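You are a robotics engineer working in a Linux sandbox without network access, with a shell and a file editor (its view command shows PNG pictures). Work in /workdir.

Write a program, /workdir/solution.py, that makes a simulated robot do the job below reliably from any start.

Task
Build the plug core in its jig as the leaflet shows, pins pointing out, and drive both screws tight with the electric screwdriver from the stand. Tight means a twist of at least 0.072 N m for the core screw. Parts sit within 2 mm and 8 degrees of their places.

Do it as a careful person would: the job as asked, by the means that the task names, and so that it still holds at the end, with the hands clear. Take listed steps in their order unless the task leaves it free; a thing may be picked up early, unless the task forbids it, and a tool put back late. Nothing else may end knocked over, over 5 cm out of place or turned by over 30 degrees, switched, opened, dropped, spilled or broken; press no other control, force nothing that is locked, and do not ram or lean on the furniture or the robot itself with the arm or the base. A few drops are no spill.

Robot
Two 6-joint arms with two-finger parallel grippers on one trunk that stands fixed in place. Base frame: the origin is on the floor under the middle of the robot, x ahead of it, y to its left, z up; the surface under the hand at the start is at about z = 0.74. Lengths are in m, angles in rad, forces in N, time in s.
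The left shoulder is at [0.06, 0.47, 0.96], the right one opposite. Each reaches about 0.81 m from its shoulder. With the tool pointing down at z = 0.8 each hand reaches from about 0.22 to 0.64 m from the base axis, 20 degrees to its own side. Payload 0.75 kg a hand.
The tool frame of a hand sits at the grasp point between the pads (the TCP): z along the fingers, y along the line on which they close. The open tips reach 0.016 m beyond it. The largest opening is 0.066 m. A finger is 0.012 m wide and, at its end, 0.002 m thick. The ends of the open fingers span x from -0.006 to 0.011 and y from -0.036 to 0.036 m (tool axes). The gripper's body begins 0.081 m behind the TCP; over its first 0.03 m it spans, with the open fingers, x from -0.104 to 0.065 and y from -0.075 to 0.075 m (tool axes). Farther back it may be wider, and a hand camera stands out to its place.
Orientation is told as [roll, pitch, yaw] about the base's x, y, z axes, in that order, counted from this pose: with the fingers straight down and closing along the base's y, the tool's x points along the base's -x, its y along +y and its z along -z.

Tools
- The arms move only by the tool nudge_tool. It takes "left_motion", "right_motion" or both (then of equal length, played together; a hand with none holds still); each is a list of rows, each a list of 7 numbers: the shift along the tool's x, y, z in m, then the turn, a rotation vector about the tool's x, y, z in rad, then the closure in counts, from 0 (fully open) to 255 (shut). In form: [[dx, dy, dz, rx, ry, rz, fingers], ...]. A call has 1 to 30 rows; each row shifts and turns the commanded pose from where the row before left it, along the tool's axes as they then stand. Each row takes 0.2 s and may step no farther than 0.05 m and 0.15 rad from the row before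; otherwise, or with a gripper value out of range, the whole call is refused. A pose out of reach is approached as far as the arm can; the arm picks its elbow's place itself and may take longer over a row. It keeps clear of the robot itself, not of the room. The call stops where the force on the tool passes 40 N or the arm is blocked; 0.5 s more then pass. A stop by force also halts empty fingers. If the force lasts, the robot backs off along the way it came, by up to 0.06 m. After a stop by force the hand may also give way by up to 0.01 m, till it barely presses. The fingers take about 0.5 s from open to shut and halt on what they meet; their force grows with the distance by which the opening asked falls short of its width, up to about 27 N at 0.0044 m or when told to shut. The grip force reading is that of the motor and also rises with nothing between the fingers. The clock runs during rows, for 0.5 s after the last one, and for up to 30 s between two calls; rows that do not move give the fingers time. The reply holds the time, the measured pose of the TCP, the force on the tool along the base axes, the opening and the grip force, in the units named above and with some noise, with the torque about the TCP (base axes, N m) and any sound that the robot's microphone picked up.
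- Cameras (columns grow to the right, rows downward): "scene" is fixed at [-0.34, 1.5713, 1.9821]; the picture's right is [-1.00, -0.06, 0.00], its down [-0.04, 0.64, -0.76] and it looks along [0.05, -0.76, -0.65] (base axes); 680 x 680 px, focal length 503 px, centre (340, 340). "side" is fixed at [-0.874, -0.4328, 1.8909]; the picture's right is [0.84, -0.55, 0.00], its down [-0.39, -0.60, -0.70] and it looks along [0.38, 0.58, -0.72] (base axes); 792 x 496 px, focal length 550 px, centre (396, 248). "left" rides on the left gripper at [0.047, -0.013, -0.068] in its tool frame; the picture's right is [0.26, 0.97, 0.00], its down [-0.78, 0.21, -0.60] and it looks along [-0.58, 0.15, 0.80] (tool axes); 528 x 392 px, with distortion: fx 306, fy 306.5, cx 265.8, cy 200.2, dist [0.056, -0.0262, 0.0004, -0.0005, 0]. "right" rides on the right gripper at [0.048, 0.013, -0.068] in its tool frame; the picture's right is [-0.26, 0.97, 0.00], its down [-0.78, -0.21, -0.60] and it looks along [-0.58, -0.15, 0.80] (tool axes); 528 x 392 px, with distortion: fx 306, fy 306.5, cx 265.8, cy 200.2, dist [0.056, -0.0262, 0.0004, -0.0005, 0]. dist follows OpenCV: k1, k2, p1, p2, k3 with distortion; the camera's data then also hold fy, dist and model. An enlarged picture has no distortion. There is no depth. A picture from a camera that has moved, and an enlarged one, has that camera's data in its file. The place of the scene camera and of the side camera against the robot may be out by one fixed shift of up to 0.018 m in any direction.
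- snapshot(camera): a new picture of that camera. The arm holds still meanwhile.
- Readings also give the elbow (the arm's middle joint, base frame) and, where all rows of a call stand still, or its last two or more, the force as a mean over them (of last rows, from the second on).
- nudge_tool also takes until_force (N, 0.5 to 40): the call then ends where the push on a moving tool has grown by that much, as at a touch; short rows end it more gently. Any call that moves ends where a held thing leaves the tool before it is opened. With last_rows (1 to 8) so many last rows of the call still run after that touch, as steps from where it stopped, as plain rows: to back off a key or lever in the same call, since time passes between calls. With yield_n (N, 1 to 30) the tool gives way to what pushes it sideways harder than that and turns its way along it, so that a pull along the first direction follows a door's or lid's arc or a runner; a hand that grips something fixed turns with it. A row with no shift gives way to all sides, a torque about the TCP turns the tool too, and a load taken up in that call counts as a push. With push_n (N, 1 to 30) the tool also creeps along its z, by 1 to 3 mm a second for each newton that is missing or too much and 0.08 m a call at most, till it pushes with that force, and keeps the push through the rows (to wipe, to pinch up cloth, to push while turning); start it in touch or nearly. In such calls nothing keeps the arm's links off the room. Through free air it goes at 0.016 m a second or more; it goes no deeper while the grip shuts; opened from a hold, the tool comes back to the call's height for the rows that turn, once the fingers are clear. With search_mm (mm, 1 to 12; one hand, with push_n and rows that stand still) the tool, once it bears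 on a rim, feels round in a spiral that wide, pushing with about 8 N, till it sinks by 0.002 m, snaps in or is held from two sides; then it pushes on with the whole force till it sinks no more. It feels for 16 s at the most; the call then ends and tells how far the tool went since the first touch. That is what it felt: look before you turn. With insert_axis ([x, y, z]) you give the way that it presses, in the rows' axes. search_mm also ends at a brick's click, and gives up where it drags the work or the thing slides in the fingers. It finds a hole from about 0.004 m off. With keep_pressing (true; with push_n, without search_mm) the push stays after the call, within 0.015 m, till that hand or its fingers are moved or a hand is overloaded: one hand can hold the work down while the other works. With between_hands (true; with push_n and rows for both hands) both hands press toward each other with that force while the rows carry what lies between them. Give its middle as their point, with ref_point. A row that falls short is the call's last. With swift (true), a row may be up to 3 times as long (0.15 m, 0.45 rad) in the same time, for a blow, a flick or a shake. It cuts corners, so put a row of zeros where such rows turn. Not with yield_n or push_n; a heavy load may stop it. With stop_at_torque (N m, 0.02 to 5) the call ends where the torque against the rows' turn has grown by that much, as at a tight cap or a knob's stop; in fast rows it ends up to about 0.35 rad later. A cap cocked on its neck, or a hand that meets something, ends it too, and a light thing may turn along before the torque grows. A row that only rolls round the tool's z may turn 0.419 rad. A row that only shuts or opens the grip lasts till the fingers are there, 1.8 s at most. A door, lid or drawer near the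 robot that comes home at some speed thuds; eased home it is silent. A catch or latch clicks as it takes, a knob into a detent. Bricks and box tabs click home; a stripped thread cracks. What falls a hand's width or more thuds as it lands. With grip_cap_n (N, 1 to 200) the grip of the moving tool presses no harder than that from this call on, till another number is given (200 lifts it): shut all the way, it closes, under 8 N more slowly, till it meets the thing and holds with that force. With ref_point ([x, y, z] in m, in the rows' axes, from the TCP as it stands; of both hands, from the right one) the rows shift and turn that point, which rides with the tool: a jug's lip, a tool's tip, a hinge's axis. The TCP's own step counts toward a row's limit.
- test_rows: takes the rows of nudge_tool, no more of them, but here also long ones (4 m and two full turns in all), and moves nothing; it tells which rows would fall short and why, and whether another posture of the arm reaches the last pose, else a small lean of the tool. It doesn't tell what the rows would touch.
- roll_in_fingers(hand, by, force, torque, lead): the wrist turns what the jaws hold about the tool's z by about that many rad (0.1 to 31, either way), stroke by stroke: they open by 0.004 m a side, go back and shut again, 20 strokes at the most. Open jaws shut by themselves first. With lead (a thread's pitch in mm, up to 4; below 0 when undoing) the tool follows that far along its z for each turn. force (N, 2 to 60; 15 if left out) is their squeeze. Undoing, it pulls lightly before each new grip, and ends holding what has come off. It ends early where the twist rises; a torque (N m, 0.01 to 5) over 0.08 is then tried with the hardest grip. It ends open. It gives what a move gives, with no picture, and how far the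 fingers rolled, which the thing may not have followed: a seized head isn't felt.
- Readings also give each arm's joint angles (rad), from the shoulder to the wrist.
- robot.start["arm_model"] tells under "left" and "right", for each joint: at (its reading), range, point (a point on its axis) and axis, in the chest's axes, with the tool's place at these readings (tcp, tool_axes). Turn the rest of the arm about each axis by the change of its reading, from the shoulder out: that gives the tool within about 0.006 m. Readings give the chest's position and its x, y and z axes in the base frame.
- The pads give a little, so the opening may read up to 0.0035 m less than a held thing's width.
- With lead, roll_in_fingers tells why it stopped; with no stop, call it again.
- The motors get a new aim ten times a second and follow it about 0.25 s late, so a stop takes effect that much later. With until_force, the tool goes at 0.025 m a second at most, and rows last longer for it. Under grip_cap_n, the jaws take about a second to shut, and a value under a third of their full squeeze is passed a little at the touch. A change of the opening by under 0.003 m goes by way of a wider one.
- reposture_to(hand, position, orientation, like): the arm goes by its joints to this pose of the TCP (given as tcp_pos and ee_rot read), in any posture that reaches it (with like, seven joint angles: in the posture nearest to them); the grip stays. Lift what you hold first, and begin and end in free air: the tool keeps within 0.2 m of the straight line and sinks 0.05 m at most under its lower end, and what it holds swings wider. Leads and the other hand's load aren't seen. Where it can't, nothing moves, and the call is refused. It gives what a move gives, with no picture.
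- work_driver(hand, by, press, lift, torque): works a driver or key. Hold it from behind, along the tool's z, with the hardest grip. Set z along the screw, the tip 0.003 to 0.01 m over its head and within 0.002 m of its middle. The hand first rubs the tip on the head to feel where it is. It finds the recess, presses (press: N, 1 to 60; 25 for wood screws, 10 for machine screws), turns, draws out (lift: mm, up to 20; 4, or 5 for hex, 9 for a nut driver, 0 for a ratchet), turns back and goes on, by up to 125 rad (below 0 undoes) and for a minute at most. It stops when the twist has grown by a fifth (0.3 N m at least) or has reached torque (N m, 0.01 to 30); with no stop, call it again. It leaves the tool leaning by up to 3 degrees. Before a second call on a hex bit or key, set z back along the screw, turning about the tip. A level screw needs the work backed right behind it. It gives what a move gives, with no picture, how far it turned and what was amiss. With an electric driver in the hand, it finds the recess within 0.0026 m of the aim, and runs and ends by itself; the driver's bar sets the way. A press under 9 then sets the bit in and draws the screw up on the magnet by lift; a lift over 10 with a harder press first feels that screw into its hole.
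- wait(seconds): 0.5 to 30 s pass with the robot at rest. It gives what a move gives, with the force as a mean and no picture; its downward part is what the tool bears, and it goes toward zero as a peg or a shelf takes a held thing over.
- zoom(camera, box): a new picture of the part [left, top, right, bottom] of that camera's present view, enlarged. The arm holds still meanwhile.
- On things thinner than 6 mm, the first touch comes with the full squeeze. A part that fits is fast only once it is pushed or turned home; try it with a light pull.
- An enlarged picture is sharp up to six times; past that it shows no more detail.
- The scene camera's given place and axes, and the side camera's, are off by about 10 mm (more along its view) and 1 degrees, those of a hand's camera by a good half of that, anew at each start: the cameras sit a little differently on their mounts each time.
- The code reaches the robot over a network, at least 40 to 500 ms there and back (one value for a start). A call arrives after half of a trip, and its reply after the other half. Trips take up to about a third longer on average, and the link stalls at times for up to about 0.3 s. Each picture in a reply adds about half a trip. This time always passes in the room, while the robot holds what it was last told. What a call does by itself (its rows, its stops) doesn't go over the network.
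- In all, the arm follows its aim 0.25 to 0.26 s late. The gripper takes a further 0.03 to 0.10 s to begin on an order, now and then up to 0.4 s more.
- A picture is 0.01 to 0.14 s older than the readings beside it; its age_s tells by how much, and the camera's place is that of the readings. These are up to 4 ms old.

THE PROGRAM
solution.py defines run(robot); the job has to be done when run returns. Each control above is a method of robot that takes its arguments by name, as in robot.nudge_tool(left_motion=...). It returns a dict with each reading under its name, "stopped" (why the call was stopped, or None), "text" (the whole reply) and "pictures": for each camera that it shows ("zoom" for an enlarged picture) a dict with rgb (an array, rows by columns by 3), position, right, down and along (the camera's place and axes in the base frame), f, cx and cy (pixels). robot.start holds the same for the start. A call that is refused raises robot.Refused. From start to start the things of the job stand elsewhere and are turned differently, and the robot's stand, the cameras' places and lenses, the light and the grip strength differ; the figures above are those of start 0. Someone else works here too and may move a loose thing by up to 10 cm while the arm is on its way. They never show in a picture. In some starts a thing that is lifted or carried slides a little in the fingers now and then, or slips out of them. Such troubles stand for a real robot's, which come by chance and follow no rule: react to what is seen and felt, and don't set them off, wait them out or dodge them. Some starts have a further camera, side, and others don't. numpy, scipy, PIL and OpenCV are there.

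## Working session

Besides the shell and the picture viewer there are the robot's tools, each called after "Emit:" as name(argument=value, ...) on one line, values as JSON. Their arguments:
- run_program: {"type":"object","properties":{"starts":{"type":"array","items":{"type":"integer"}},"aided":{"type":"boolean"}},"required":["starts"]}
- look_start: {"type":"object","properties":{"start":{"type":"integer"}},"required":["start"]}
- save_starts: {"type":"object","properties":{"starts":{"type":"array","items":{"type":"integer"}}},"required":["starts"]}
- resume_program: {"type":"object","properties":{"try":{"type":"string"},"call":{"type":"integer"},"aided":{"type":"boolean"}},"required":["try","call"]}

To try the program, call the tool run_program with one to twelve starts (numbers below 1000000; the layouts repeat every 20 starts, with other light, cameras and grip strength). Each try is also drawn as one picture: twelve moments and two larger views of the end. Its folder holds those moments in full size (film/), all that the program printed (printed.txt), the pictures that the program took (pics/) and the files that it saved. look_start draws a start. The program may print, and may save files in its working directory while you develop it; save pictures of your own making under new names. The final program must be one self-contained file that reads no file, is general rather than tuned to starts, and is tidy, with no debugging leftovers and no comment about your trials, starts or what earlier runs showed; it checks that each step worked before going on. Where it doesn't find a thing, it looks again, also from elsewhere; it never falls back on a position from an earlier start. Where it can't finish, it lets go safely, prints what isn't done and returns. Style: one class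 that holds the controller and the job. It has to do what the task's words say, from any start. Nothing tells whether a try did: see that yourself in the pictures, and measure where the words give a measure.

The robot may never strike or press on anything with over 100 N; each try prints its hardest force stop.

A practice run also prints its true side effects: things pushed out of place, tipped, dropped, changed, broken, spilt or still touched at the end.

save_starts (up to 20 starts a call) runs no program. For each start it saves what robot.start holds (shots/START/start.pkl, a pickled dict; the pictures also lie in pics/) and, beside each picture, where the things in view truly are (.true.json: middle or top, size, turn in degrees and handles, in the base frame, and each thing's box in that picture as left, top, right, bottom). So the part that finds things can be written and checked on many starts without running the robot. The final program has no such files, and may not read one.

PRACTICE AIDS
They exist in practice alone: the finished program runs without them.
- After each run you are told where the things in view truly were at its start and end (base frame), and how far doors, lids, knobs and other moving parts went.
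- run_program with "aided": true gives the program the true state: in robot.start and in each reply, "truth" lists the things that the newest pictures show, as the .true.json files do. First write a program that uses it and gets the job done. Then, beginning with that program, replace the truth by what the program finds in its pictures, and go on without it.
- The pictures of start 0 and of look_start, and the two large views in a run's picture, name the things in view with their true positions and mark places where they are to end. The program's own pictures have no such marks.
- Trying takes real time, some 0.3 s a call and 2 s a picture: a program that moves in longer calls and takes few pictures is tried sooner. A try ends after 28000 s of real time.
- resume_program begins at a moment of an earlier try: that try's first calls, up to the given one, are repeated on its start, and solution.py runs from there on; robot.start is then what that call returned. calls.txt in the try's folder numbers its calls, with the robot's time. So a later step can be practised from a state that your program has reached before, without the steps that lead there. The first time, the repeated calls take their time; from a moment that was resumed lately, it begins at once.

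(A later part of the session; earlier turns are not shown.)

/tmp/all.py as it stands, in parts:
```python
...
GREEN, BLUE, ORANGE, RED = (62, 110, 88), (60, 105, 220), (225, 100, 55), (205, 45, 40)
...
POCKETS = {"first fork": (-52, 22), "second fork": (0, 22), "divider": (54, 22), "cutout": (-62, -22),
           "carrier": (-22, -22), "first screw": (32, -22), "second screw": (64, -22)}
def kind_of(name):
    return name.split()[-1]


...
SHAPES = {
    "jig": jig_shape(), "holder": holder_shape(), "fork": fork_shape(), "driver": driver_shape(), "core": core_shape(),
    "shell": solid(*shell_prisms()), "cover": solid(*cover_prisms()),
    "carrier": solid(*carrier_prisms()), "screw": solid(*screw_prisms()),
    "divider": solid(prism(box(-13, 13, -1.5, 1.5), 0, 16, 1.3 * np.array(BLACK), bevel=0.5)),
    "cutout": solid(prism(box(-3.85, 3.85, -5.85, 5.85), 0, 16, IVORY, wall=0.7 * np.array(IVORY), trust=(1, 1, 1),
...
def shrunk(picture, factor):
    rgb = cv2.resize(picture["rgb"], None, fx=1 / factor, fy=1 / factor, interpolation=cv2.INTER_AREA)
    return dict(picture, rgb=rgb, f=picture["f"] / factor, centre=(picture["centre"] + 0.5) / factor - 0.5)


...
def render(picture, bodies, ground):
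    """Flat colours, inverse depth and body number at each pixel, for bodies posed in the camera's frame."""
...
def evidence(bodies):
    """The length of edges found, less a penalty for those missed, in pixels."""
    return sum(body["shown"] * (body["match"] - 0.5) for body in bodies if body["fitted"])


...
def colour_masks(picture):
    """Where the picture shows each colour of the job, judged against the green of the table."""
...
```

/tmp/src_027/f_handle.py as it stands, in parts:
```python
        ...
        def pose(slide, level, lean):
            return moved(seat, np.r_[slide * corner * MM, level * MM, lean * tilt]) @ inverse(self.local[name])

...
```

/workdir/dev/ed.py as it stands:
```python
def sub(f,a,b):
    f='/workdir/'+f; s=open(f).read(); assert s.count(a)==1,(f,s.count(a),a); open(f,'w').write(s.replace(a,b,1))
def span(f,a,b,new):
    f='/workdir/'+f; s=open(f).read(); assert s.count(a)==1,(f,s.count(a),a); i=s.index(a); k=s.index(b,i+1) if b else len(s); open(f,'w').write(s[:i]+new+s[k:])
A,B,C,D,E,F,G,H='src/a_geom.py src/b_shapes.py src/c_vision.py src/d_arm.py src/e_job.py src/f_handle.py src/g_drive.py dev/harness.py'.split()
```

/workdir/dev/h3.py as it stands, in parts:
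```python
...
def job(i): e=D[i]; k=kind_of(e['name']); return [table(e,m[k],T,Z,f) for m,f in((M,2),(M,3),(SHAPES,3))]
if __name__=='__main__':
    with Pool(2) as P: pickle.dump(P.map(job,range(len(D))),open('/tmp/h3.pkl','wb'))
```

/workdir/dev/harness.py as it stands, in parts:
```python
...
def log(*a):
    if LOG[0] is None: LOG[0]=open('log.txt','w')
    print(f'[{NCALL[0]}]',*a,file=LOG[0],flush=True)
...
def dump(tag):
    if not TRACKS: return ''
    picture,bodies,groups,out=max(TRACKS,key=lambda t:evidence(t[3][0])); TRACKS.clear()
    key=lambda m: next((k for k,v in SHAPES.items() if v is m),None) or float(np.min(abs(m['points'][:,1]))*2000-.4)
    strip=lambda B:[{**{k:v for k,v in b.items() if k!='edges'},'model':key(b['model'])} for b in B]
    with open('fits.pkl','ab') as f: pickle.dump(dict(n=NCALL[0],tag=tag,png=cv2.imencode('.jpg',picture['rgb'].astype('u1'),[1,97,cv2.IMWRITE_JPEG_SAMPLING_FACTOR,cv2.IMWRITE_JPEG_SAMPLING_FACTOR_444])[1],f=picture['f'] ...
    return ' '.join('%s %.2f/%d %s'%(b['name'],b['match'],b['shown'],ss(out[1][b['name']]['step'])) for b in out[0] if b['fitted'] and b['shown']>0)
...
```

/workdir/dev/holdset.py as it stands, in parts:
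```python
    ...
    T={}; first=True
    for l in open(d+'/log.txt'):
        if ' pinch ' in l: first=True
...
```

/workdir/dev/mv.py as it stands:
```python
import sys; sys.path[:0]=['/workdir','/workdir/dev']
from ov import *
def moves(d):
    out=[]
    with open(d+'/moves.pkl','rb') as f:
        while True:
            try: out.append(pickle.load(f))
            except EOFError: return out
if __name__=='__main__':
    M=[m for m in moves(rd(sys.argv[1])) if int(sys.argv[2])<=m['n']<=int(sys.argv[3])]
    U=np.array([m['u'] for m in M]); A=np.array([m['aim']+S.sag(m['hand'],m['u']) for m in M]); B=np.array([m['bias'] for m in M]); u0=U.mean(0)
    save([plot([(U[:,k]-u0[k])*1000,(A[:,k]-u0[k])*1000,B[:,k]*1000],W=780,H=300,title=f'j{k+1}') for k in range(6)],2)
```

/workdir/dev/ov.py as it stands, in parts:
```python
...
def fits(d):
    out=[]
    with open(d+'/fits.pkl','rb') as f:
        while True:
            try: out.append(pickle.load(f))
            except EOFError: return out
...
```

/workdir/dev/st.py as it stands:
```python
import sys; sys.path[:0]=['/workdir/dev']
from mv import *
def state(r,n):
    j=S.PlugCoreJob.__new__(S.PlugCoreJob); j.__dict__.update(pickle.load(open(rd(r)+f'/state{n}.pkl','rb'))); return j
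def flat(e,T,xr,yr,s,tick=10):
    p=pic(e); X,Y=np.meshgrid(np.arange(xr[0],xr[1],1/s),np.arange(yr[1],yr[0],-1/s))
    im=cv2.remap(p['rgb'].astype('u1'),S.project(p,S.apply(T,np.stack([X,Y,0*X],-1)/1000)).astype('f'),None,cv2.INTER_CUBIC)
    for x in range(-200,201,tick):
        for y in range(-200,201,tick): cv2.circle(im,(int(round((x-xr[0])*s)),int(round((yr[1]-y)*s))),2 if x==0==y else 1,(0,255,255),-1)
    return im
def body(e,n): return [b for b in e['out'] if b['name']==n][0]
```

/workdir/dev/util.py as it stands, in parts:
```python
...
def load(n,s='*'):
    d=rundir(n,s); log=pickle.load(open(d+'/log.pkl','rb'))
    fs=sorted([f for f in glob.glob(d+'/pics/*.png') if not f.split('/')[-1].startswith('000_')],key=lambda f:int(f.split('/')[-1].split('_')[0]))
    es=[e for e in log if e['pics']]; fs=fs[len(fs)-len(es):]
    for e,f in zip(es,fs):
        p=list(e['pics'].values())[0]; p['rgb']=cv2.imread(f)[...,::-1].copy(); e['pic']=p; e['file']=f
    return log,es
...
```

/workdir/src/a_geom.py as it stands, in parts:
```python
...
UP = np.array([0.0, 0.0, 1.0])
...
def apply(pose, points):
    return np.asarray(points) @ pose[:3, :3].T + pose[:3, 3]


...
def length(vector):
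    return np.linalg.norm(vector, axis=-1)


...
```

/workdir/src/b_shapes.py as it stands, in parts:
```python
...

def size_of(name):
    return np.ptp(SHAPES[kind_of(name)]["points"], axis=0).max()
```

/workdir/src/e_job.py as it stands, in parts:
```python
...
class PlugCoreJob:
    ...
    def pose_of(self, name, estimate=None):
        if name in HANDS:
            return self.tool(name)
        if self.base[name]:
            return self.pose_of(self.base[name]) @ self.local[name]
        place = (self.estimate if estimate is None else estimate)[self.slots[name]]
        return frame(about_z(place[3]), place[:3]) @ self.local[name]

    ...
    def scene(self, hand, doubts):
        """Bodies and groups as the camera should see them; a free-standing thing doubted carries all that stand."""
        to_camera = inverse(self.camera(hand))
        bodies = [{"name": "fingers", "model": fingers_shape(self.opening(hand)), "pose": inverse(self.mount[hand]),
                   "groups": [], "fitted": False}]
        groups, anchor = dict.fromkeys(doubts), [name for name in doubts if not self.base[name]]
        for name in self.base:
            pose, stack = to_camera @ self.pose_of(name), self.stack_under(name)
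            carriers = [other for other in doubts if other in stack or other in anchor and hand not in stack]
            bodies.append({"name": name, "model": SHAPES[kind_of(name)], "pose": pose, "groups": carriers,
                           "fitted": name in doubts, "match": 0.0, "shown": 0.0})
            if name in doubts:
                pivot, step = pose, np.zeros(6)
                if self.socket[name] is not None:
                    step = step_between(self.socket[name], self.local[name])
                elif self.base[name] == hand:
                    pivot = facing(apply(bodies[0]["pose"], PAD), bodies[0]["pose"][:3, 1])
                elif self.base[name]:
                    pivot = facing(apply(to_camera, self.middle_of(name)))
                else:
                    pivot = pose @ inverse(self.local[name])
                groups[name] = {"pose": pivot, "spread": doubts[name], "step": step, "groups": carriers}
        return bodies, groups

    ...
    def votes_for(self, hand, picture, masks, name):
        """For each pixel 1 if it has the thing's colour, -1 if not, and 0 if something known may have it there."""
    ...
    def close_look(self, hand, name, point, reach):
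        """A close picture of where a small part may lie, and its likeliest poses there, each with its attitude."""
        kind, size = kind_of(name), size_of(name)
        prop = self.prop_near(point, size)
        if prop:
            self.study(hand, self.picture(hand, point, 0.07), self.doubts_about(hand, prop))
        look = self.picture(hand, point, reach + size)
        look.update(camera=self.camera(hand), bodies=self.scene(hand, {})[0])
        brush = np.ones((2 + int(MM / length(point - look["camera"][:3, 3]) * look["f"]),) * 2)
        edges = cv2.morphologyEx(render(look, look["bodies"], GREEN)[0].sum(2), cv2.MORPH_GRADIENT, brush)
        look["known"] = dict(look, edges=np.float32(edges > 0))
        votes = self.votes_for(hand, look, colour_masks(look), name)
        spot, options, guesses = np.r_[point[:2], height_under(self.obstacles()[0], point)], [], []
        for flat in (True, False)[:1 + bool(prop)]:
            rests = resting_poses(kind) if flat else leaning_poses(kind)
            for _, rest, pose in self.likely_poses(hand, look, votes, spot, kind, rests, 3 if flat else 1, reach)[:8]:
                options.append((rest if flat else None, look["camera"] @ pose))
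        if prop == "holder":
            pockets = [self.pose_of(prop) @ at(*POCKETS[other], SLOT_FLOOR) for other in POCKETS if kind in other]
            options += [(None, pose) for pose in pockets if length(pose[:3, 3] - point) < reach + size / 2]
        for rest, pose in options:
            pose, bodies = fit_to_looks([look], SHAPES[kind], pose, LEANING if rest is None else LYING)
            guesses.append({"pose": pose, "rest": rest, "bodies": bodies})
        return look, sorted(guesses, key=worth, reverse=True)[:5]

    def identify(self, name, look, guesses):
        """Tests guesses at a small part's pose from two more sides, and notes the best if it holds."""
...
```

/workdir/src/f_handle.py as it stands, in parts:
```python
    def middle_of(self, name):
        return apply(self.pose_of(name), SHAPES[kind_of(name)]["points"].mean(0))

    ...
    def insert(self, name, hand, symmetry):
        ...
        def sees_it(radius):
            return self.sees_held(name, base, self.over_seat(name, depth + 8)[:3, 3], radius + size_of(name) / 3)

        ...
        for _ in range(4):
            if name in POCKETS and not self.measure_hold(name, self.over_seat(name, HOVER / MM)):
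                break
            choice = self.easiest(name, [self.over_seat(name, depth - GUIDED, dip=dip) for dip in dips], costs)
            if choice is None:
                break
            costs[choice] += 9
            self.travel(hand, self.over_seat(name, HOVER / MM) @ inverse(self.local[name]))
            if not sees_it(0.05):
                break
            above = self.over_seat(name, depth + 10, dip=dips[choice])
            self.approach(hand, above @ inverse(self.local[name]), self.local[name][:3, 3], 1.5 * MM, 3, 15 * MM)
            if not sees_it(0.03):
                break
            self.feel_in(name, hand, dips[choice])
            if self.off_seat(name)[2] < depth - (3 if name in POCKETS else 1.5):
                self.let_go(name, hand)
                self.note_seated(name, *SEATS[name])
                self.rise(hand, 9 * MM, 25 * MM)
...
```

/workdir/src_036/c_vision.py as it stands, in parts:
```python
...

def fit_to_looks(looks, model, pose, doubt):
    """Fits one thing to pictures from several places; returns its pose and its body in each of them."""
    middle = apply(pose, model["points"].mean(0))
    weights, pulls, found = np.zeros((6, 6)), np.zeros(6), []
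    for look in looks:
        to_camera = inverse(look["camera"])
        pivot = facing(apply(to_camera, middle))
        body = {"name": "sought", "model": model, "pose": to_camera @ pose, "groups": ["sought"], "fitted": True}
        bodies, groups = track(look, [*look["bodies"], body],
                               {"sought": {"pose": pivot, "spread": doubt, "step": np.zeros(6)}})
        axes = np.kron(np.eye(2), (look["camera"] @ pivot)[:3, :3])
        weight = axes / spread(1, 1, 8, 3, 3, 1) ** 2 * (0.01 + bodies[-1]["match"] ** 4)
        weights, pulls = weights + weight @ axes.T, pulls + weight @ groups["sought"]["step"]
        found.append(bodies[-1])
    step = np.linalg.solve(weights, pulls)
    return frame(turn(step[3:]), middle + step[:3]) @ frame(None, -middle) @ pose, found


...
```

```bash
cd /workdir && cat > dev/idset.py <<'X'
# offline replay of close_look / identify
import sys,re,time,os; sys.path[:0]=['/workdir/dev']
from st import *
from multiprocessing import Pool
def cases(pats):
    out=[]
    for d in sorted(sum([glob.glob(f'/workdir/runs/{p}') for p in pats],[])):
        L=open(d+'/log.txt').read().split('\n'); C=[]
        F={e['n']:e for e in fits(d) if e['tag']=='close'}
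        for l in L:
            m=re.match(r'\[(\d+)\]\s+(close|IDENT) ',l)
            if not m: continue
            n=int(m[1])
            if m[2]=='close': C.append(n); continue
            if len(C)<3 or C[-1]!=n: continue
            st=lambda k: pickle.load(open(d+f'/state{k}.pkl','rb'))['extra']
            if 'point' not in st(C[-2]) or 'point' not in st(C[-1]): continue
            p=st(C[-2])['point']
            if np.abs(p-st(C[-1])['point']).max()>1e-9: continue
            c=[k for k in C[:-2] if st(k).get('reach',0)>.015][-16:]
            c=[k for k in c if S.length(st(k)['point']-p)<.035]
            if c:
                k=min(c,key=lambda k:S.length(st(k)['point']-p)+(n-k)*.0005); out.append((d,[k,C[-2],C[-1]],[F[q] for q in (k,C[-2],C[-1])]))
    return out
class Replay(S.PlugCoreJob):
    def load_state(s,d,n,e): s.__dict__.update(pickle.load(open(d+f'/state{n}.pkl','rb'))); s.e=e
    def picture(s,*a): return pic(s.e)
    def study(s,*a): return {}
    def views_of(s,*a,**k): return s.views
    def travel(s,hand,k): s.load_state(s.d,s.ns[k],s.es[k])
def replay(c):
    d,ns,es=c; j=Replay.__new__(Replay); j.d,j.ns,j.es=c; j.load_state(d,ns[0],es[0]); x=j.extra; name=x['name']
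    j.views=[(pickle.load(open(d+f'/state{ns[k]}.pkl','rb'))['extra']['hand'],k) for k in (1,2)]
    look,g=j.close_look(x['hand'],name,x['point'],x['reach'])
    if not g: return f'{d[-12:]} {ns} {name} no guess',None
    m0=g[0]['bodies'][0]['match']; G=[]; w=S.worth
    S.worth=lambda q:(G.append(q),w(q))[1]
    r=j.identify(name,look,g); S.worth=w
    b=max([q for q in G if len(q['bodies'])>1],key=w); P=S.SHAPES[S.kind_of(name)]['points']; mid=S.apply(b['pose'],(P.max(0)+P.min(0))/2)
    T=[q for q in j.truth if q['name'].endswith(S.kind_of(name))]
    known=[j.middle_of(o) for o in j.base if o!=name and S.kind_of(o)==S.kind_of(name)]
    if known and len(T)>1: T.remove(min(T,key=lambda q:S.length(known[0]-q['centre'])))
    t=min(T,key=lambda q:S.length(mid-q['centre']),default=dict(centre=np.zeros(3)))
    e=(mid-t['centre'])*1000; tl=np.arccos(np.clip(b['pose'][2,2],-1,1))/S.DEG
    return ('%s %4d %-7s %s %d lead%.2f %s%4d m%s c%s e%s t%3.0f/%s'%(d[-3:],ns[2],S.kind_of(name),'REAL' if S.length(e[:2])<15 else 'fake',r,m0,'F' if b['rest'] is not None else 'L',S.evidence(b['bodies']),
        ' '.join('%.2f'%q['match'] for q in b['bodies']),' '.join('%5.2f'%q.get('fill',0) for q in b['bodies']),e.round().astype(int),tl,t.get('tilt'))),b['pose']
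if __name__=='__main__':
    cv2.setNumThreads(1); C=cases(sys.argv[1].split(','))
    if len(sys.argv)>2: C=[c for c in C if f'{c[0][-3:]}:{c[1][2]}' in sys.argv[2:]]
    print(len(C),flush=True)
    with Pool(2) as p:
        for r in p.imap(replay,C): print(r[0],flush=True)
X
./mk; time OMP_NUM_THREADS=1 OPENBLAS_NUM_THREADS=1 timeout 570 python dev/idset.py '042*' > v/id0.txt; cut -c1-120 v/id0.txt | sed 's/c 0.00  0.00  0.00//' | awk 'NR==1 || !($4=="REAL" && $5==1 && $8>400)'
```

```text
82
103  273 fork    REAL 1 lead0.83 F 242 m0.84 0.76 0.89  e[ 0 -5  0] t 90/90
103  747 screw   REAL 1 lead0.82 F 330 m0.84 0.82 0.85  e[-5 -4  1] t 84/82
103  812 screw   REAL 1 lead0.90 F 387 m0.91 0.85 0.96  e[-1 -4  1] t 84/82
103  941 screw   REAL 1 lead0.88 F 324 m0.87 0.80 0.85  e[-2 -5  1] t 84/81
113  269 fork    REAL 1 lead0.83 L 137 m0.80 0.88 0.62  e[3 1 1] t 39/56
113  305 fork    REAL 0 lead0.75 F  74 m0.67 0.65 0.70  e[3 1 0] t 90/56
113  348 fork    REAL 1 lead0.74 L 153 m0.93 0.61 0.85  e[3 1 0] t 53/56
113  369 fork    REAL 1 lead0.83 L 160 m0.84 0.71 0.71  e[4 1 1] t 68/56
113  508 fork    REAL 1 lead0.88 F 387 m0.87 0.78 0.73  e[5 2 0] t 90/90
113  928 screw   REAL 1 lead0.95 F 340 m0.90 0.85 0.86  e[5 1 1] t 84/81
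113  993 screw   REAL 1 lead0.82 F 332 m0.81 0.82 0.93  e[4 0 1] t 84/82
113 1063 screw   REAL 1 lead0.86 F 320 m0.88 0.73 0.92  e[5 1 1] t 84/81
113 1130 screw   REAL 1 lead0.80 F 338 m0.77 0.81 0.93  e[5 1 1] t 84/82
113 1205 screw   REAL 1 lead0.96 F 365 m0.98 0.84 0.87  e[5 2 1] t 84/82
113 1303 screw   REAL 1 lead0.90 F 383 m0.86 0.90 0.93  e[4 0 1] t 84/81
113 1363 screw   REAL 1 lead0.79 F 352 m0.82 0.88 0.86  e[5 1 1] t 84/81
114  239 fork    REAL 0 lead0.86 F 171 m0.62 0.61 0.73  e[ 0 -4  0] t  0/0
114  255 fork    REAL 0 lead0.79 F 116 m0.53 0.55 0.73  e[-2 -4  0] t  0/0
114  272 fork    REAL 0 lead0.80 F 183 m0.66 0.62 0.74  e[-1 -4  0] t  0/0
114  288 fork    REAL 1 lead0.90 F 205 m0.76 0.58 0.75  e[-1 -4  0] t  0/0
114  380 divider fake 0 lead0.97 F 126 m1.00 0.00 0.89  e[ 0 40 14] t 90/90
114  391 divider fake 0 lead0.99 L  62 m0.98 0.43 0.19  e[-3 63 28] t 91/90
114  460 divider fake 1 lead0.91 F 139 m0.95 0.86 0.83  e[-1 39 14] t 90/90
114  519 divider fake 1 lead0.72 F 383 m0.76 0.78 0.74  e[-115  -27   -6] t 90/90
114  564 divider fake 0 lead0.84 F 265 m0.73 0.67 0.62  e[-108  -31    0] t  0/90
114  580 divider fake 1 lead0.84 F 411 m0.85 0.81 0.61  e[-103   -7   -6] t 90/90
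114  609 divider fake 1 lead0.80 F 340 m0.79 0.79 0.64  e[-112  -25   -6] t 90/90
114  646 divider fake 1 lead0.84 F 405 m0.80 0.82 0.67  e[-111  -27   -6] t 90/90
114  681 divider fake 1 lead0.78 F 342 m0.76 0.73 0.78  e[-113  -27   -6] t 90/90
114  714 divider fake 1 lead0.79 F 367 m0.79 0.81 0.60  e[-114  -25   -6] t 90/90
114  758 divider fake 1 lead0.85 F 316 m0.81 0.63 0.73  e[-109  -29    0] t  0/90
114  800 divider fake 1 lead0.91 F 391 m0.84 0.78 0.64  e[-111  -21   -6] t 90/90
114  832 divider fake 1 lead0.91 F 288 m0.84 0.55 0.69  e[-111  -22   -6] t 90/90
118  359 fork    fake 0 lead0.75 L -67 m0.22 0.56 0.13  e[ 48 236   8] t115/90
118  396 fork    fake 0 lead0.85 L  16 m0.90 0.05 0.08  e[ 98 181  15] t163/90
118  437 fork    fake 0 lead0.86 L   7 m0.67 0.27 0.65  e[ 98 182  12] t 15/90
118  450 fork    REAL 1 lead0.73 F 184 m0.67 0.85 0.64  e[-2 -1 -4] t180/90
118  489 fork    REAL 0 lead0.80 F 113 m0.98 0.79 0.95  e[  0  -3 -10] t 90/90
118  521 fork    fake 0 lead0.81 L -30 m0.76 0.01 0.17  e[ 98 182  15] t 18/90
118  530 fork    fake 0 lead1.00 L-159 m0.00 0.21 0.12  e[ 52 243   2] t 93/90
118  566 fork    fake 0 lead0.88 L  16 m0.66 0.39 0.00  e[101 184  16] t164/90
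118  578 fork    fake 0 lead0.88 L  44 m0.69 0.36 0.85  e[100 183  12] t163/90
118  619 fork    fake 0 lead0.87 L   0 m0.69 0.60 0.37  e[ 51 197   3] t 81/90
118  625 fork    fake 0 lead0.73 L   0 m0.23 0.84 0.39  e[ 96 181  18] t 40/90
118  787 fork    fake 0 lead0.89 L  -3 m0.85 0.14 0.15  e[ 99 181  14] t148/90
118  799 fork    fake 0 lead0.89 L 100 m0.74 0.33 0.65  e[ 96 183  19] t 44/90
118  837 fork    fake 0 lead0.86 L -43 m0.81 0.58 0.16  e[ 50 195   7] t 88/90
118  843 fork    fake 0 lead0.87 L  38 m0.83 0.96 0.55  e[102 182  12] t 41/90
118  855 fork    REAL 0 lead0.82 L  29 m0.68 0.68 0.28  e[ 1 -2 -3] t165/90
real	6m30.716s
user	12m43.305s
sys	0m2.766s
```

```bash
cd /workdir && awk '/DROP first screw/{f=1} f' runs/042_start113/log.txt | grep -E "DROP|MISHAP|PLAN|pinch|HOLD|PUT|FEEL|held False|SITS.*screw" | cut -c1-130 | head -48; python dev/ov.py 42_113 269 305 348 && cp v/m.png v/m1.png && python dev/ov.py 42_114 239 255 272 && python -c "
import cv2,numpy as np
a,b=cv2.imread('v/m1.png'),cv2.imread('v/m.png'); cv2.imwrite('v/m.png',np.vstack([a,b]))"
```

```text
[910] DROP first screw [ 425.2  -183.91  805.24]
[912] MISHAP dropped first screw
[928] PLAN first screw right lean 26 (np.float64(8.6), 0) at (429.5 -151.8 752.6 | 83.6 0.0 -164.8) None 0.4s
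[942]   pinch first screw 8.6 7.6
[949]   HOLD first screw True (2.5 -0.7 0.0 | -0.0 0.0 -1.3) tilt 1>2 true 6
[952]   held False (0.8 4.2 42.9 | 1.1 -0.0 -0.5)
[952] PUT DOWN first screw
[954]   HOLD first screw True (1.0 -0.2 0.0 | -0.0 -9.6 0.1) tilt 1>11 true 6
[993] PLAN first screw right lean 26 (np.float64(8.6), 0) at (390.7 83.8 742.5 | 83.6 0.0 2.4) None 0.4s
[1014]   pinch first screw 8.6 7.9
[1020]   HOLD first screw True (2.4 -0.9 -0.0 | 0.0 -3.0 -0.5) tilt 0>3 true 14
[1023]   held False (-0.3 1.9 41.1 | 0.5 0.6 -0.7)
[1023] PUT DOWN first screw
[1025]   HOLD first screw True (-1.1 -0.0 0.0 | -0.0 0.0 -0.2) tilt 1>1 true 16
[1063] PLAN first screw right lean 26 (np.float64(8.6), 0) at (389.8 85.6 742.5 | 83.6 0.0 -12.4) None 0.4s
[1083]   pinch first screw 8.6 7.8
[1090]   HOLD first screw True (0.2 -0.7 0.0 | 0.1 -6.1 -1.1) tilt 0>6 true 6
[1093]   held False (0.4 2.8 41.4 | 0.8 0.1 -0.3)
[1093] PUT DOWN first screw
[1095]   HOLD first screw True (-0.1 -0.0 0.0 | -0.0 0.0 -1.5) tilt 1>2 true 4
[1130] PLAN first screw right lean 26 (np.float64(8.6), 0) at (392.1 84.3 742.5 | 83.6 0.0 -2.2) None 0.5s
[1150]   pinch first screw 8.6 7.7
[1156]   HOLD first screw True (0.7 -0.7 0.0 | 0.0 -3.0 -0.4) tilt 1>3 true 3
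[1159]   held False (2.9 2.0 38.9 | 0.4 0.0 -0.7)
[1159] PUT DOWN first screw
[1161]   HOLD first screw True (0.1 0.1 0.0 | -0.0 -6.1 0.0) tilt 1>7 true 6
[1182] MISHAP the first screw does not go home
[1205] PLAN first screw right lean 26 (np.float64(8.6), 0) at (391.6 84.2 742.5 | 83.6 0.0 2.7) None 0.4s
[1224]   pinch first screw 8.6 7.8
[1230]   HOLD first screw True (1.7 -0.8 -0.0 | 0.1 -9.6 -0.9) tilt 0>10 true 5
[1235]  FEEL first screw [-1.  1.]
[1263]  SITS first screw True
[1263] PLAN second screw right lean 36 (np.float64(8.6), 0) at (425.8 -254.8 744.0 | -2.9 -19.8 -63.3) holder 0.4s
[1280]   pinch second screw 8.6 7.7
[1285] DROP second screw [ 441.07 -131.43  805.24]
[1287] MISHAP dropped second screw
[1303] PLAN second screw right lean -10 (np.float64(8.6), 0) at (436.1 -79.5 742.5 | 83.6 0.0 6.0) None 4.7s
[1324]   pinch second screw 8.6 7.7
[1328] PUT DOWN second screw
[1330]   HOLD second screw True (0.3 -0.6 0.0 | -0.2 -9.6 1.9) tilt 84>94 true 82
[1363] PLAN second screw right lean 26 (np.float64(8.6), 0) at (353.2 -57.2 742.5 | 83.6 0.0 30.1) None 0.4s
[1386]   pinch second screw 8.6 7.8
[1392]   HOLD second screw True (0.5 0.0 -0.0 | 0.1 -6.1 -1.6) tilt 0>7 true 3
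[1399]  FEEL second screw [-1. -1.]
[1425]  SITS second screw True
[1425] PLAN driver right lean 70 (np.int64(42), 0) at (544.5 -179.1 746.2 | 0.0 0.0 -89.9) stand 0.7s
[1440]   pinch driver 42 41.4
```

View /workdir/v/m.png

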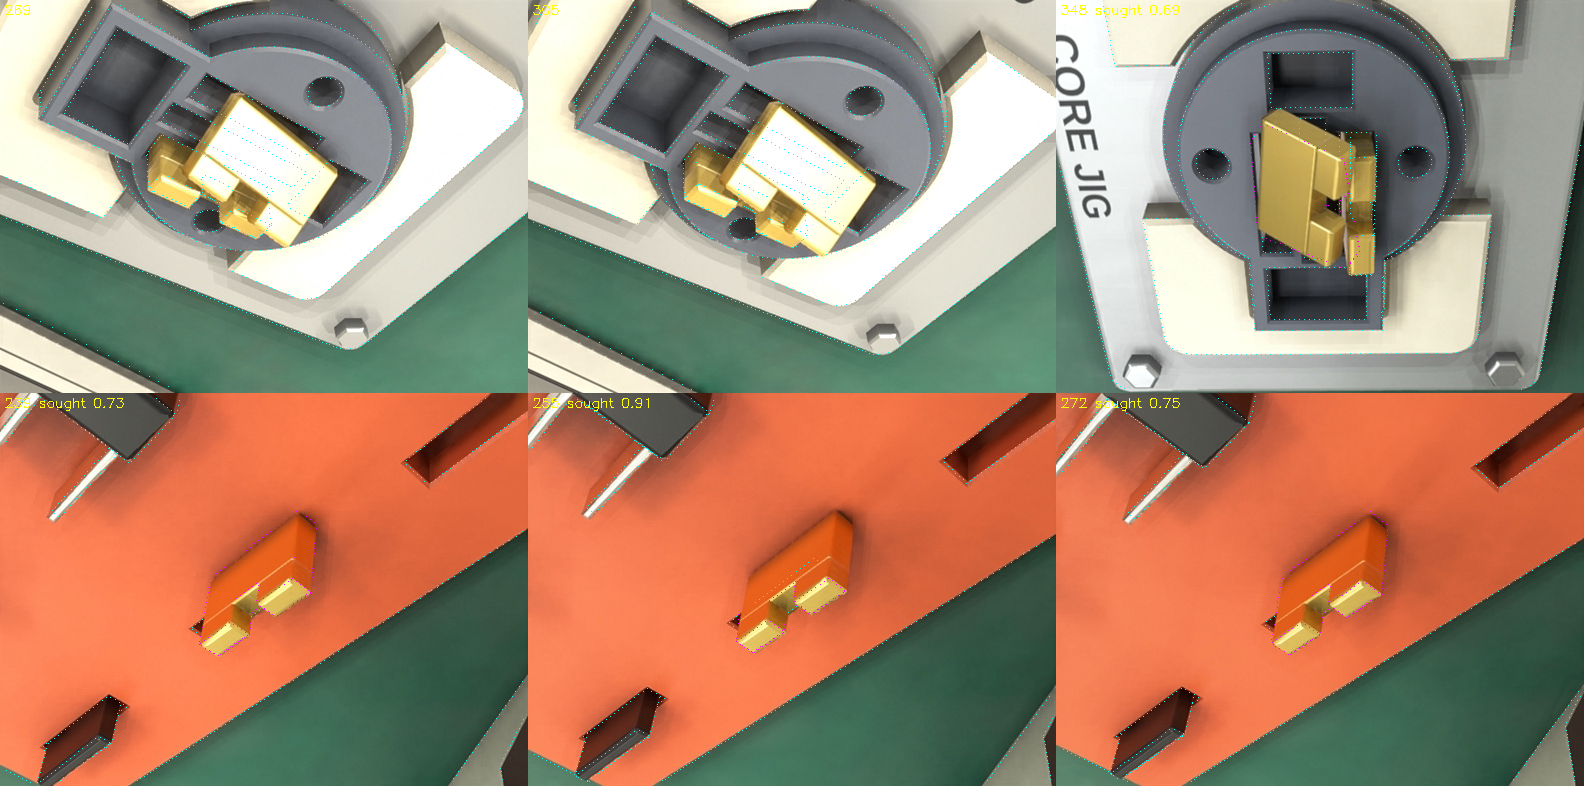

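```bash
cd /workdir && grep -E "^\[(95[0-2]|102[1-3]|123[1-4]|139[3-5])\]" runs/042_start113/log.txt | cut -c1-260; python dev/ov.py 42_113 951 952 1022 1023 1232 1235
```

```text
[950]  travel r [ 0.98  1.03  1.19 -1.68  0.45  2.01] (-4.0 0.4 -7.9 | -0.0 1.2 0.4)
[951]   study r first screw 0.95/134 (-0.0 -0.0 0.0 | 0.0 -0.0 -0.0)
[952]   study r first screw 0.96/134 (-0.0 -0.0 0.0 | 0.0 -0.0 -0.0)
[952]   held False (0.8 4.2 42.9 | 1.1 -0.0 -0.5)
[952] PUT DOWN first screw
[1021]  travel r [ 0.97  1.03  1.15 -1.42  0.4   1.75] (-1.6 -0.8 -6.1 | -0.7 0.5 0.7)
[1022]   study r cover 1.00/135 (0.0 -0.0 0.0 | 0.0 0.0 -0.0) first screw 0.97/136 (0.0 -0.0 0.0 | 0.0 0.0 -0.0)
[1023]   study r cover 1.00/140 (0.0 -0.0 0.0 | 0.0 0.0 -0.4) first screw 0.97/136 (0.0 -0.0 0.0 | 0.0 0.0 -0.0)
[1023]   held False (-0.3 1.9 41.1 | 0.5 0.6 -0.7)
[1023] PUT DOWN first screw
[1231]  travel r [ 0.96  1.02  1.1  -1.    0.42  1.37] (-0.8 1.6 -4.0 | -0.1 0.5 0.5)
[1232]   study r jig 1.00/107 (-0.7 -0.5 -0.0 | 0.0 -0.0 0.0) cover 1.00/295 (0.1 0.1 0.0 | 0.0 0.0 -0.7) first screw 0.92/122 (0.0 -0.0 0.0 | 0.0 0.0 -0.0)
[1232]   held True (2.3 1.2 39.5 | 0.4 0.0 -1.0)
[1234]   approach 2 (0.4 0.5 0.1 | -0.0 0.1 0.0)
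[1393]  travel r [ 1.02  0.98  1.23 -1.36  0.46  1.77] (-2.9 1.9 -3.8 | 0.2 0.7 0.5)
[1394]   study r jig 1.00/210 (0.1 0.1 -0.4 | -0.0 -0.0 0.1) cover 0.89/466 (0.5 -0.4 0.0 | 0.0 0.0 -1.7) shell 0.59/60 (0.2 0.2 0.0 | 0.0 -0.0 1.8) carrier 0.91/160 (-0.3 0.6 0.0 | -0.0 -0.0 -0.4) first screw 0.88/85 (0.0 0.0 -0.8 | -0.0 0.0 -0.0) second scre
[1394]   held True (2.6 3.2 39.0 | 0.7 -0.2 -0.0)
```

View /workdir/v/m.png

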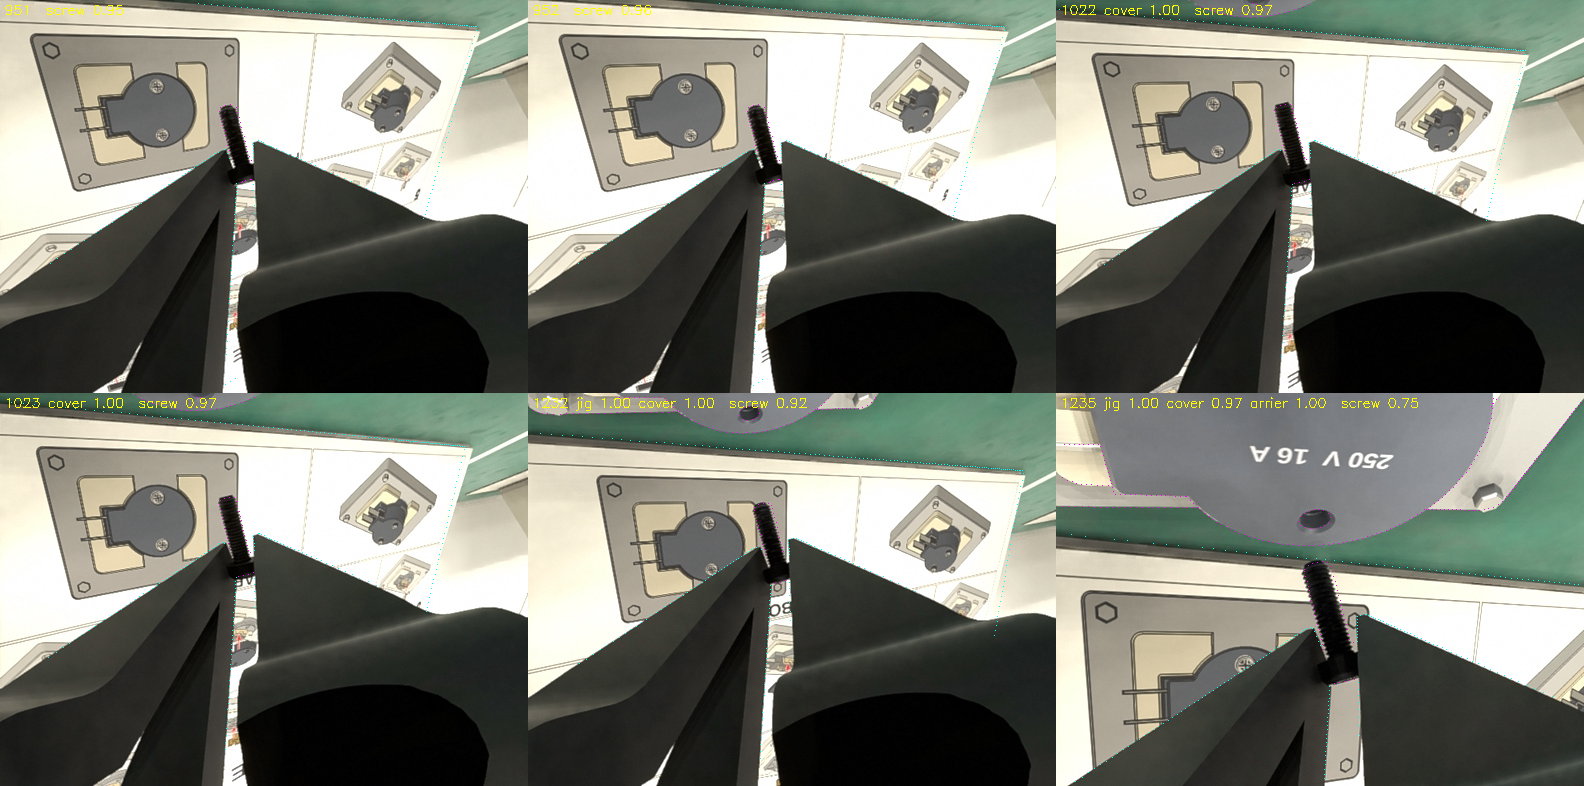

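```bash
cd /workdir && cat runs/03[0-9]*/log.txt runs/042*/log.txt | awk '/  pinch /{k=$(NF-2)" "$(NF-1); d=$NF-$(NF-1); if(d<2){n[k]++; if(!(k in lo)||d<lo[k])lo[k]=d; if(!(k in hi)||d>hi[k])hi[k]=d; if(d<-1.6)m[k]++}} END{for(k in n)print k,n[k],lo[k],hi[k],m[k]}' | sort | paste -sd';'
cd dev && python - <<'X'
from ed import *
sub(F,"""            if not sees_it(0.05):
                break
""","""            if not sees_it(0.05) and name not in POCKETS:
                break
""")
sub(B,'''def size_of(name):''','''def lit(model, pose):
    """The model with its faces shaded as light from above shades them at that pose."""
    def shade(up):
        return 0.6 + 0.4 * np.clip(1.4 * model["normal"] @ up, 0, 1)[:, None]

    return dict(model, colour=model["colour"] * shade(pose[2, :3]) / shade(UP)) if pose[2, 2] < 0.9 else model


def size_of(name):''')
sub(C,'''        body = {"name": "sought", "model": model, "pose": to_camera @ pose, "groups": ["sought"], "fitted": True}
''','''        body = {"name": "sought", "model": lit(model, pose), "pose": to_camera @ pose, "groups": ["sought"],
                "fitted": True}
''')
sub(C,'''        found.append(bodies[-1])
''','''        found.append(dict(bodies[-1], fill=patch_fill(look, bodies)))
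''')
sub(C,'''def fit_to_looks(''','''def patch_fill(look, bodies):
    """How well the last body covers a patch of its colour: 1 if exactly, 0 or less if not at all."""
    small = shrunk(look, 3)
    votes = cv2.resize(look["votes"], small["rgb"].shape[1::-1], interpolation=cv2.INTER_NEAREST)
    area = render(small, bodies, GREEN)[2] == len(bodies) - 1
    around = cv2.dilate(np.uint8(area), np.ones((1 + int(0.7 * area.sum() ** 0.5),) * 2)) > area
    return (np.sum(votes[area] > 0) - np.sum(votes[around] > 0)) / (area.sum() + 50)


def fit_to_looks(''')
sub(E,'''        votes = self.votes_for(hand, look, colour_masks(look), name)
''','''        votes = look["votes"] = self.votes_for(hand, look, colour_masks(look), name)
''')
sub(E,'''            bodies.append({"name": name, "model": SHAPES[kind_of(name)], "pose": pose, "groups": carriers,
                           "fitted": name in doubts, "match": 0.0, "shown": 0.0})
''','''            bodies.append({"name": name, "model": lit(SHAPES[kind_of(name)], self.pose_of(name)), "pose": pose,
                           "groups": carriers, "fitted": name in doubts, "match": 0.0, "shown": 0.0})
''')
sub(H,"next((k for k,v in SHAPES.items() if v is m),None)","next((k for k,v in SHAPES.items() if v['points'] is m['points']),None)")
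X
cd ..; ./mk; time OMP_NUM_THREADS=1 OPENBLAS_NUM_THREADS=1 timeout 570 python dev/idset.py '042*' > v/id1.txt; cut -c1-120 v/id1.txt | awk '!($4=="REAL" && $5==1 && $8>400 && $13>0.5) && !($4=="fake" && $8<40)'
```

```text
carrier 16 1 -1.3 -1.3 ;carrier 17 40 -1.4 -0.7 ;cover 50 53 -1.5 -0.5 ;cutout 12 44 -1.5 -1 ;cutout 8 7 -1.5 -1.1 ;divider 26 60 -3.1 -0.8 3;divider 3 3 -0.8 -0.8 ;driver 42 37 -0.7 -0.1 ;fork 16 1 -1.3 -1.3 ;fork 22 99 -1.6 -0.4 2;fork 4 3 -0.5 -0.3 ;screw 8.6 76 -1.2 -0.2 ;shell 24 4 -1 -0.6 ;shell 50 52 -1.8 -0.5 1
82
103  273 fork    REAL 1 lead0.84 F 256 m0.84 0.76 0.93 c 0.87  0.91  0.90 e[ 0 -5  0] t 90/90
103  460 cutout  REAL 1 lead0.84 F 435 m0.98 0.96 0.94 c 0.22  0.27  0.03 e[-1 -4  0] t  0/0
103  747 screw   REAL 1 lead0.74 F 350 m0.78 0.78 0.89 c 0.45  0.55  0.52 e[-4 -3  1] t 84/82
103  812 screw   REAL 1 lead0.89 F 425 m0.86 0.85 0.87 c 0.40  0.50  0.49 e[-1 -4  1] t 84/82
103  941 screw   REAL 1 lead0.83 F 365 m0.83 0.77 0.90 c 0.51  0.52  0.48 e[-2 -4  1] t 84/81
107  706 cutout  REAL 1 lead0.93 F 724 m0.93 1.00 0.96 c 0.00  0.64  0.31 e[8 0 0] t  0/0
107  818 cutout  REAL 1 lead0.99 F 756 m0.96 0.97 0.97 c 0.00  0.44  0.00 e[8 0 0] t  0/0
111  522 carrier REAL 1 lead0.90 F 828 m0.85 0.90 0.95 c 0.43  0.33  0.29 e[2 3 0] t  0/0
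112  690 carrier REAL 1 lead0.92 F 749 m0.83 0.83 0.93 c 0.39  0.33  0.34 e[6 3 0] t  0/0
113  269 fork    REAL 1 lead0.89 L 346 m0.93 0.90 0.81 c 0.32  0.32  0.11 e[4 0 0] t 69/56
113  305 fork    REAL 1 lead0.76 L 267 m0.83 0.84 0.85 c 0.56  0.31  0.13 e[ 4  1 -1] t 66/56
113  348 fork    REAL 1 lead0.69 L 198 m0.92 0.80 0.84 c 0.82  0.13  0.86 e[4 1 0] t 57/56
113  369 fork    REAL 1 lead0.99 L 222 m0.93 0.86 0.79 c 0.81  0.36  0.28 e[4 1 0] t 57/56
113  630 divider REAL 1 lead0.99 F 598 m0.93 1.00 0.99 c 0.23  0.26  0.03 e[4 0 0] t  0/5
113  776 carrier REAL 1 lead0.98 F 965 m0.97 0.90 0.98 c 0.47  0.35  0.43 e[5 1 0] t  0/0
113  928 screw   REAL 1 lead0.83 F 353 m0.85 0.75 0.89 c 0.27  0.36  0.31 e[6 1 1] t 84/81
113  993 screw   REAL 1 lead0.83 F 367 m0.83 0.78 0.90 c 0.34  0.29  0.53 e[4 0 1] t 84/82
113 1063 screw   REAL 1 lead0.77 F 353 m0.81 0.75 0.89 c 0.40  0.31  0.56 e[4 2 1] t 84/81
113 1130 screw   REAL 1 lead0.72 F 351 m0.76 0.74 0.91 c 0.37  0.32  0.52 e[5 1 1] t 84/82
113 1363 screw   REAL 1 lead0.77 F 325 m0.75 0.80 0.76 c 0.45  0.61  0.45 e[4 0 1] t 84/81
114  239 fork    REAL 0 lead0.74 F 207 m0.70 0.62 0.65 c 0.51  0.38  0.30 e[ 0 -5  0] t180/0
114  255 fork    REAL 0 lead0.79 F 127 m0.54 0.60 0.63 c 0.33  0.38  0.28 e[-2 -4  0] t180/0
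114  272 fork    REAL 0 lead0.80 F 174 m0.65 0.60 0.74 c 0.37  0.35  0.27 e[-1 -4  0] t  0/0
114  288 fork    REAL 1 lead0.97 F 229 m0.79 0.60 0.67 c 0.51  0.38  0.27 e[ 0 -4  0] t180/0
114  380 divider fake 0 lead0.94 F  98 m1.00 0.88 0.20 c 0.25  0.36  0.25 e[ 0 40 14] t 90/90
114  391 divider fake 0 lead0.86 L  68 m0.98 0.09 0.43 c 0.30 -0.11 -0.05 e[-2 62 23] t 93/90
114  460 divider fake 1 lead0.90 F 144 m0.94 0.93 0.87 c 0.25  0.36  0.25 e[ 0 39 14] t 90/90
114  519 divider fake 1 lead0.82 F 246 m0.83 0.78 0.54 c-0.28 -0.18 -0.38 e[-114  -29    0] t  0/90
114  564 divider fake 1 lead0.79 F 346 m0.78 0.64 0.69 c 0.29  0.41  0.34 e[-103   -8   -6] t 90/90
114  580 divider fake 1 lead0.79 F 350 m0.82 0.66 0.67 c 0.30  0.25  0.00 e[-101  -12   -6] t 90/90
114  609 divider fake 1 lead0.81 F 254 m0.76 0.74 0.60 c-0.43 -0.83 -0.40 e[-112  -28    0] t  0/90
114  646 divider fake 1 lead0.79 F 371 m0.81 0.76 0.66 c 0.25  0.25  0.25 e[-102  -11   -6] t 90/90
114  681 divider fake 1 lead0.83 F 294 m0.68 0.60 0.83 c 0.21  0.06  0.21 e[-99  -8  -6] t 90/90
114  714 divider fake 1 lead0.77 F 316 m0.72 0.69 0.72 c-0.21 -0.11 -0.32 e[-115  -26   -6] t 90/90
114  758 divider fake 1 lead0.85 F 316 m0.81 0.63 0.73 c-0.05 -0.36 -0.57 e[-109  -29    0] t  0/90
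114  800 divider fake 1 lead0.91 F 374 m0.88 0.74 0.71 c 0.24  0.07 -0.29 e[-114  -23    0] t  0/90
114  832 divider fake 0 lead0.91 F 248 m0.65 0.69 0.67 c-0.01 -0.43 -0.22 e[-107  -19   -6] t 90/90
117  427 carrier REAL 1 lead0.71 F 384 m0.76 0.73 0.87 c 0.37  0.37  0.56 e[2 0 0] t 90/90
117  474 carrier REAL 1 lead0.95 F 563 m0.90 0.77 0.92 c-0.03  0.39  0.22 e[2 0 0] t 90/90
118  359 fork    fake 0 lead0.00 L-143 m0.07 0.65 0.05 c 0.00  0.00  0.00 e[ 42 238   9] t 40/90
118  396 fork    fake 0 lead0.76 L  45 m0.90 0.68 0.14 c 0.00  0.00 -0.00 e[ 96 181  10] t172/90
118  489 fork    REAL 1 lead0.89 F 321 m0.79 0.61 0.73 c 0.76  0.71  0.76 e[-4  2  0] t 90/90
118  530 fork    fake 0 lead1.00 L-185 m0.00 0.23 0.09 c 0.00  0.00  0.00 e[ 53 244   2] t 87/90
118  619 fork    fake 0 lead0.58 L-133 m0.31 0.36 0.30 c 0.00  0.00  0.00 e[ 51 197   6] t 85/90
118  837 fork    fake 0 lead0.41 L-133 m0.37 0.30 0.24 c 0.00  0.00  0.00 e[ 51 196   6] t 89/90
118  855 fork    REAL 1 lead0.86 F 210 m0.76 0.60 0.75 c 0.55  0.83 -0.83 e[-4  1  0] t 90/90
real	7m5.161s
user	13m42.162s
sys	0m2.980s
```

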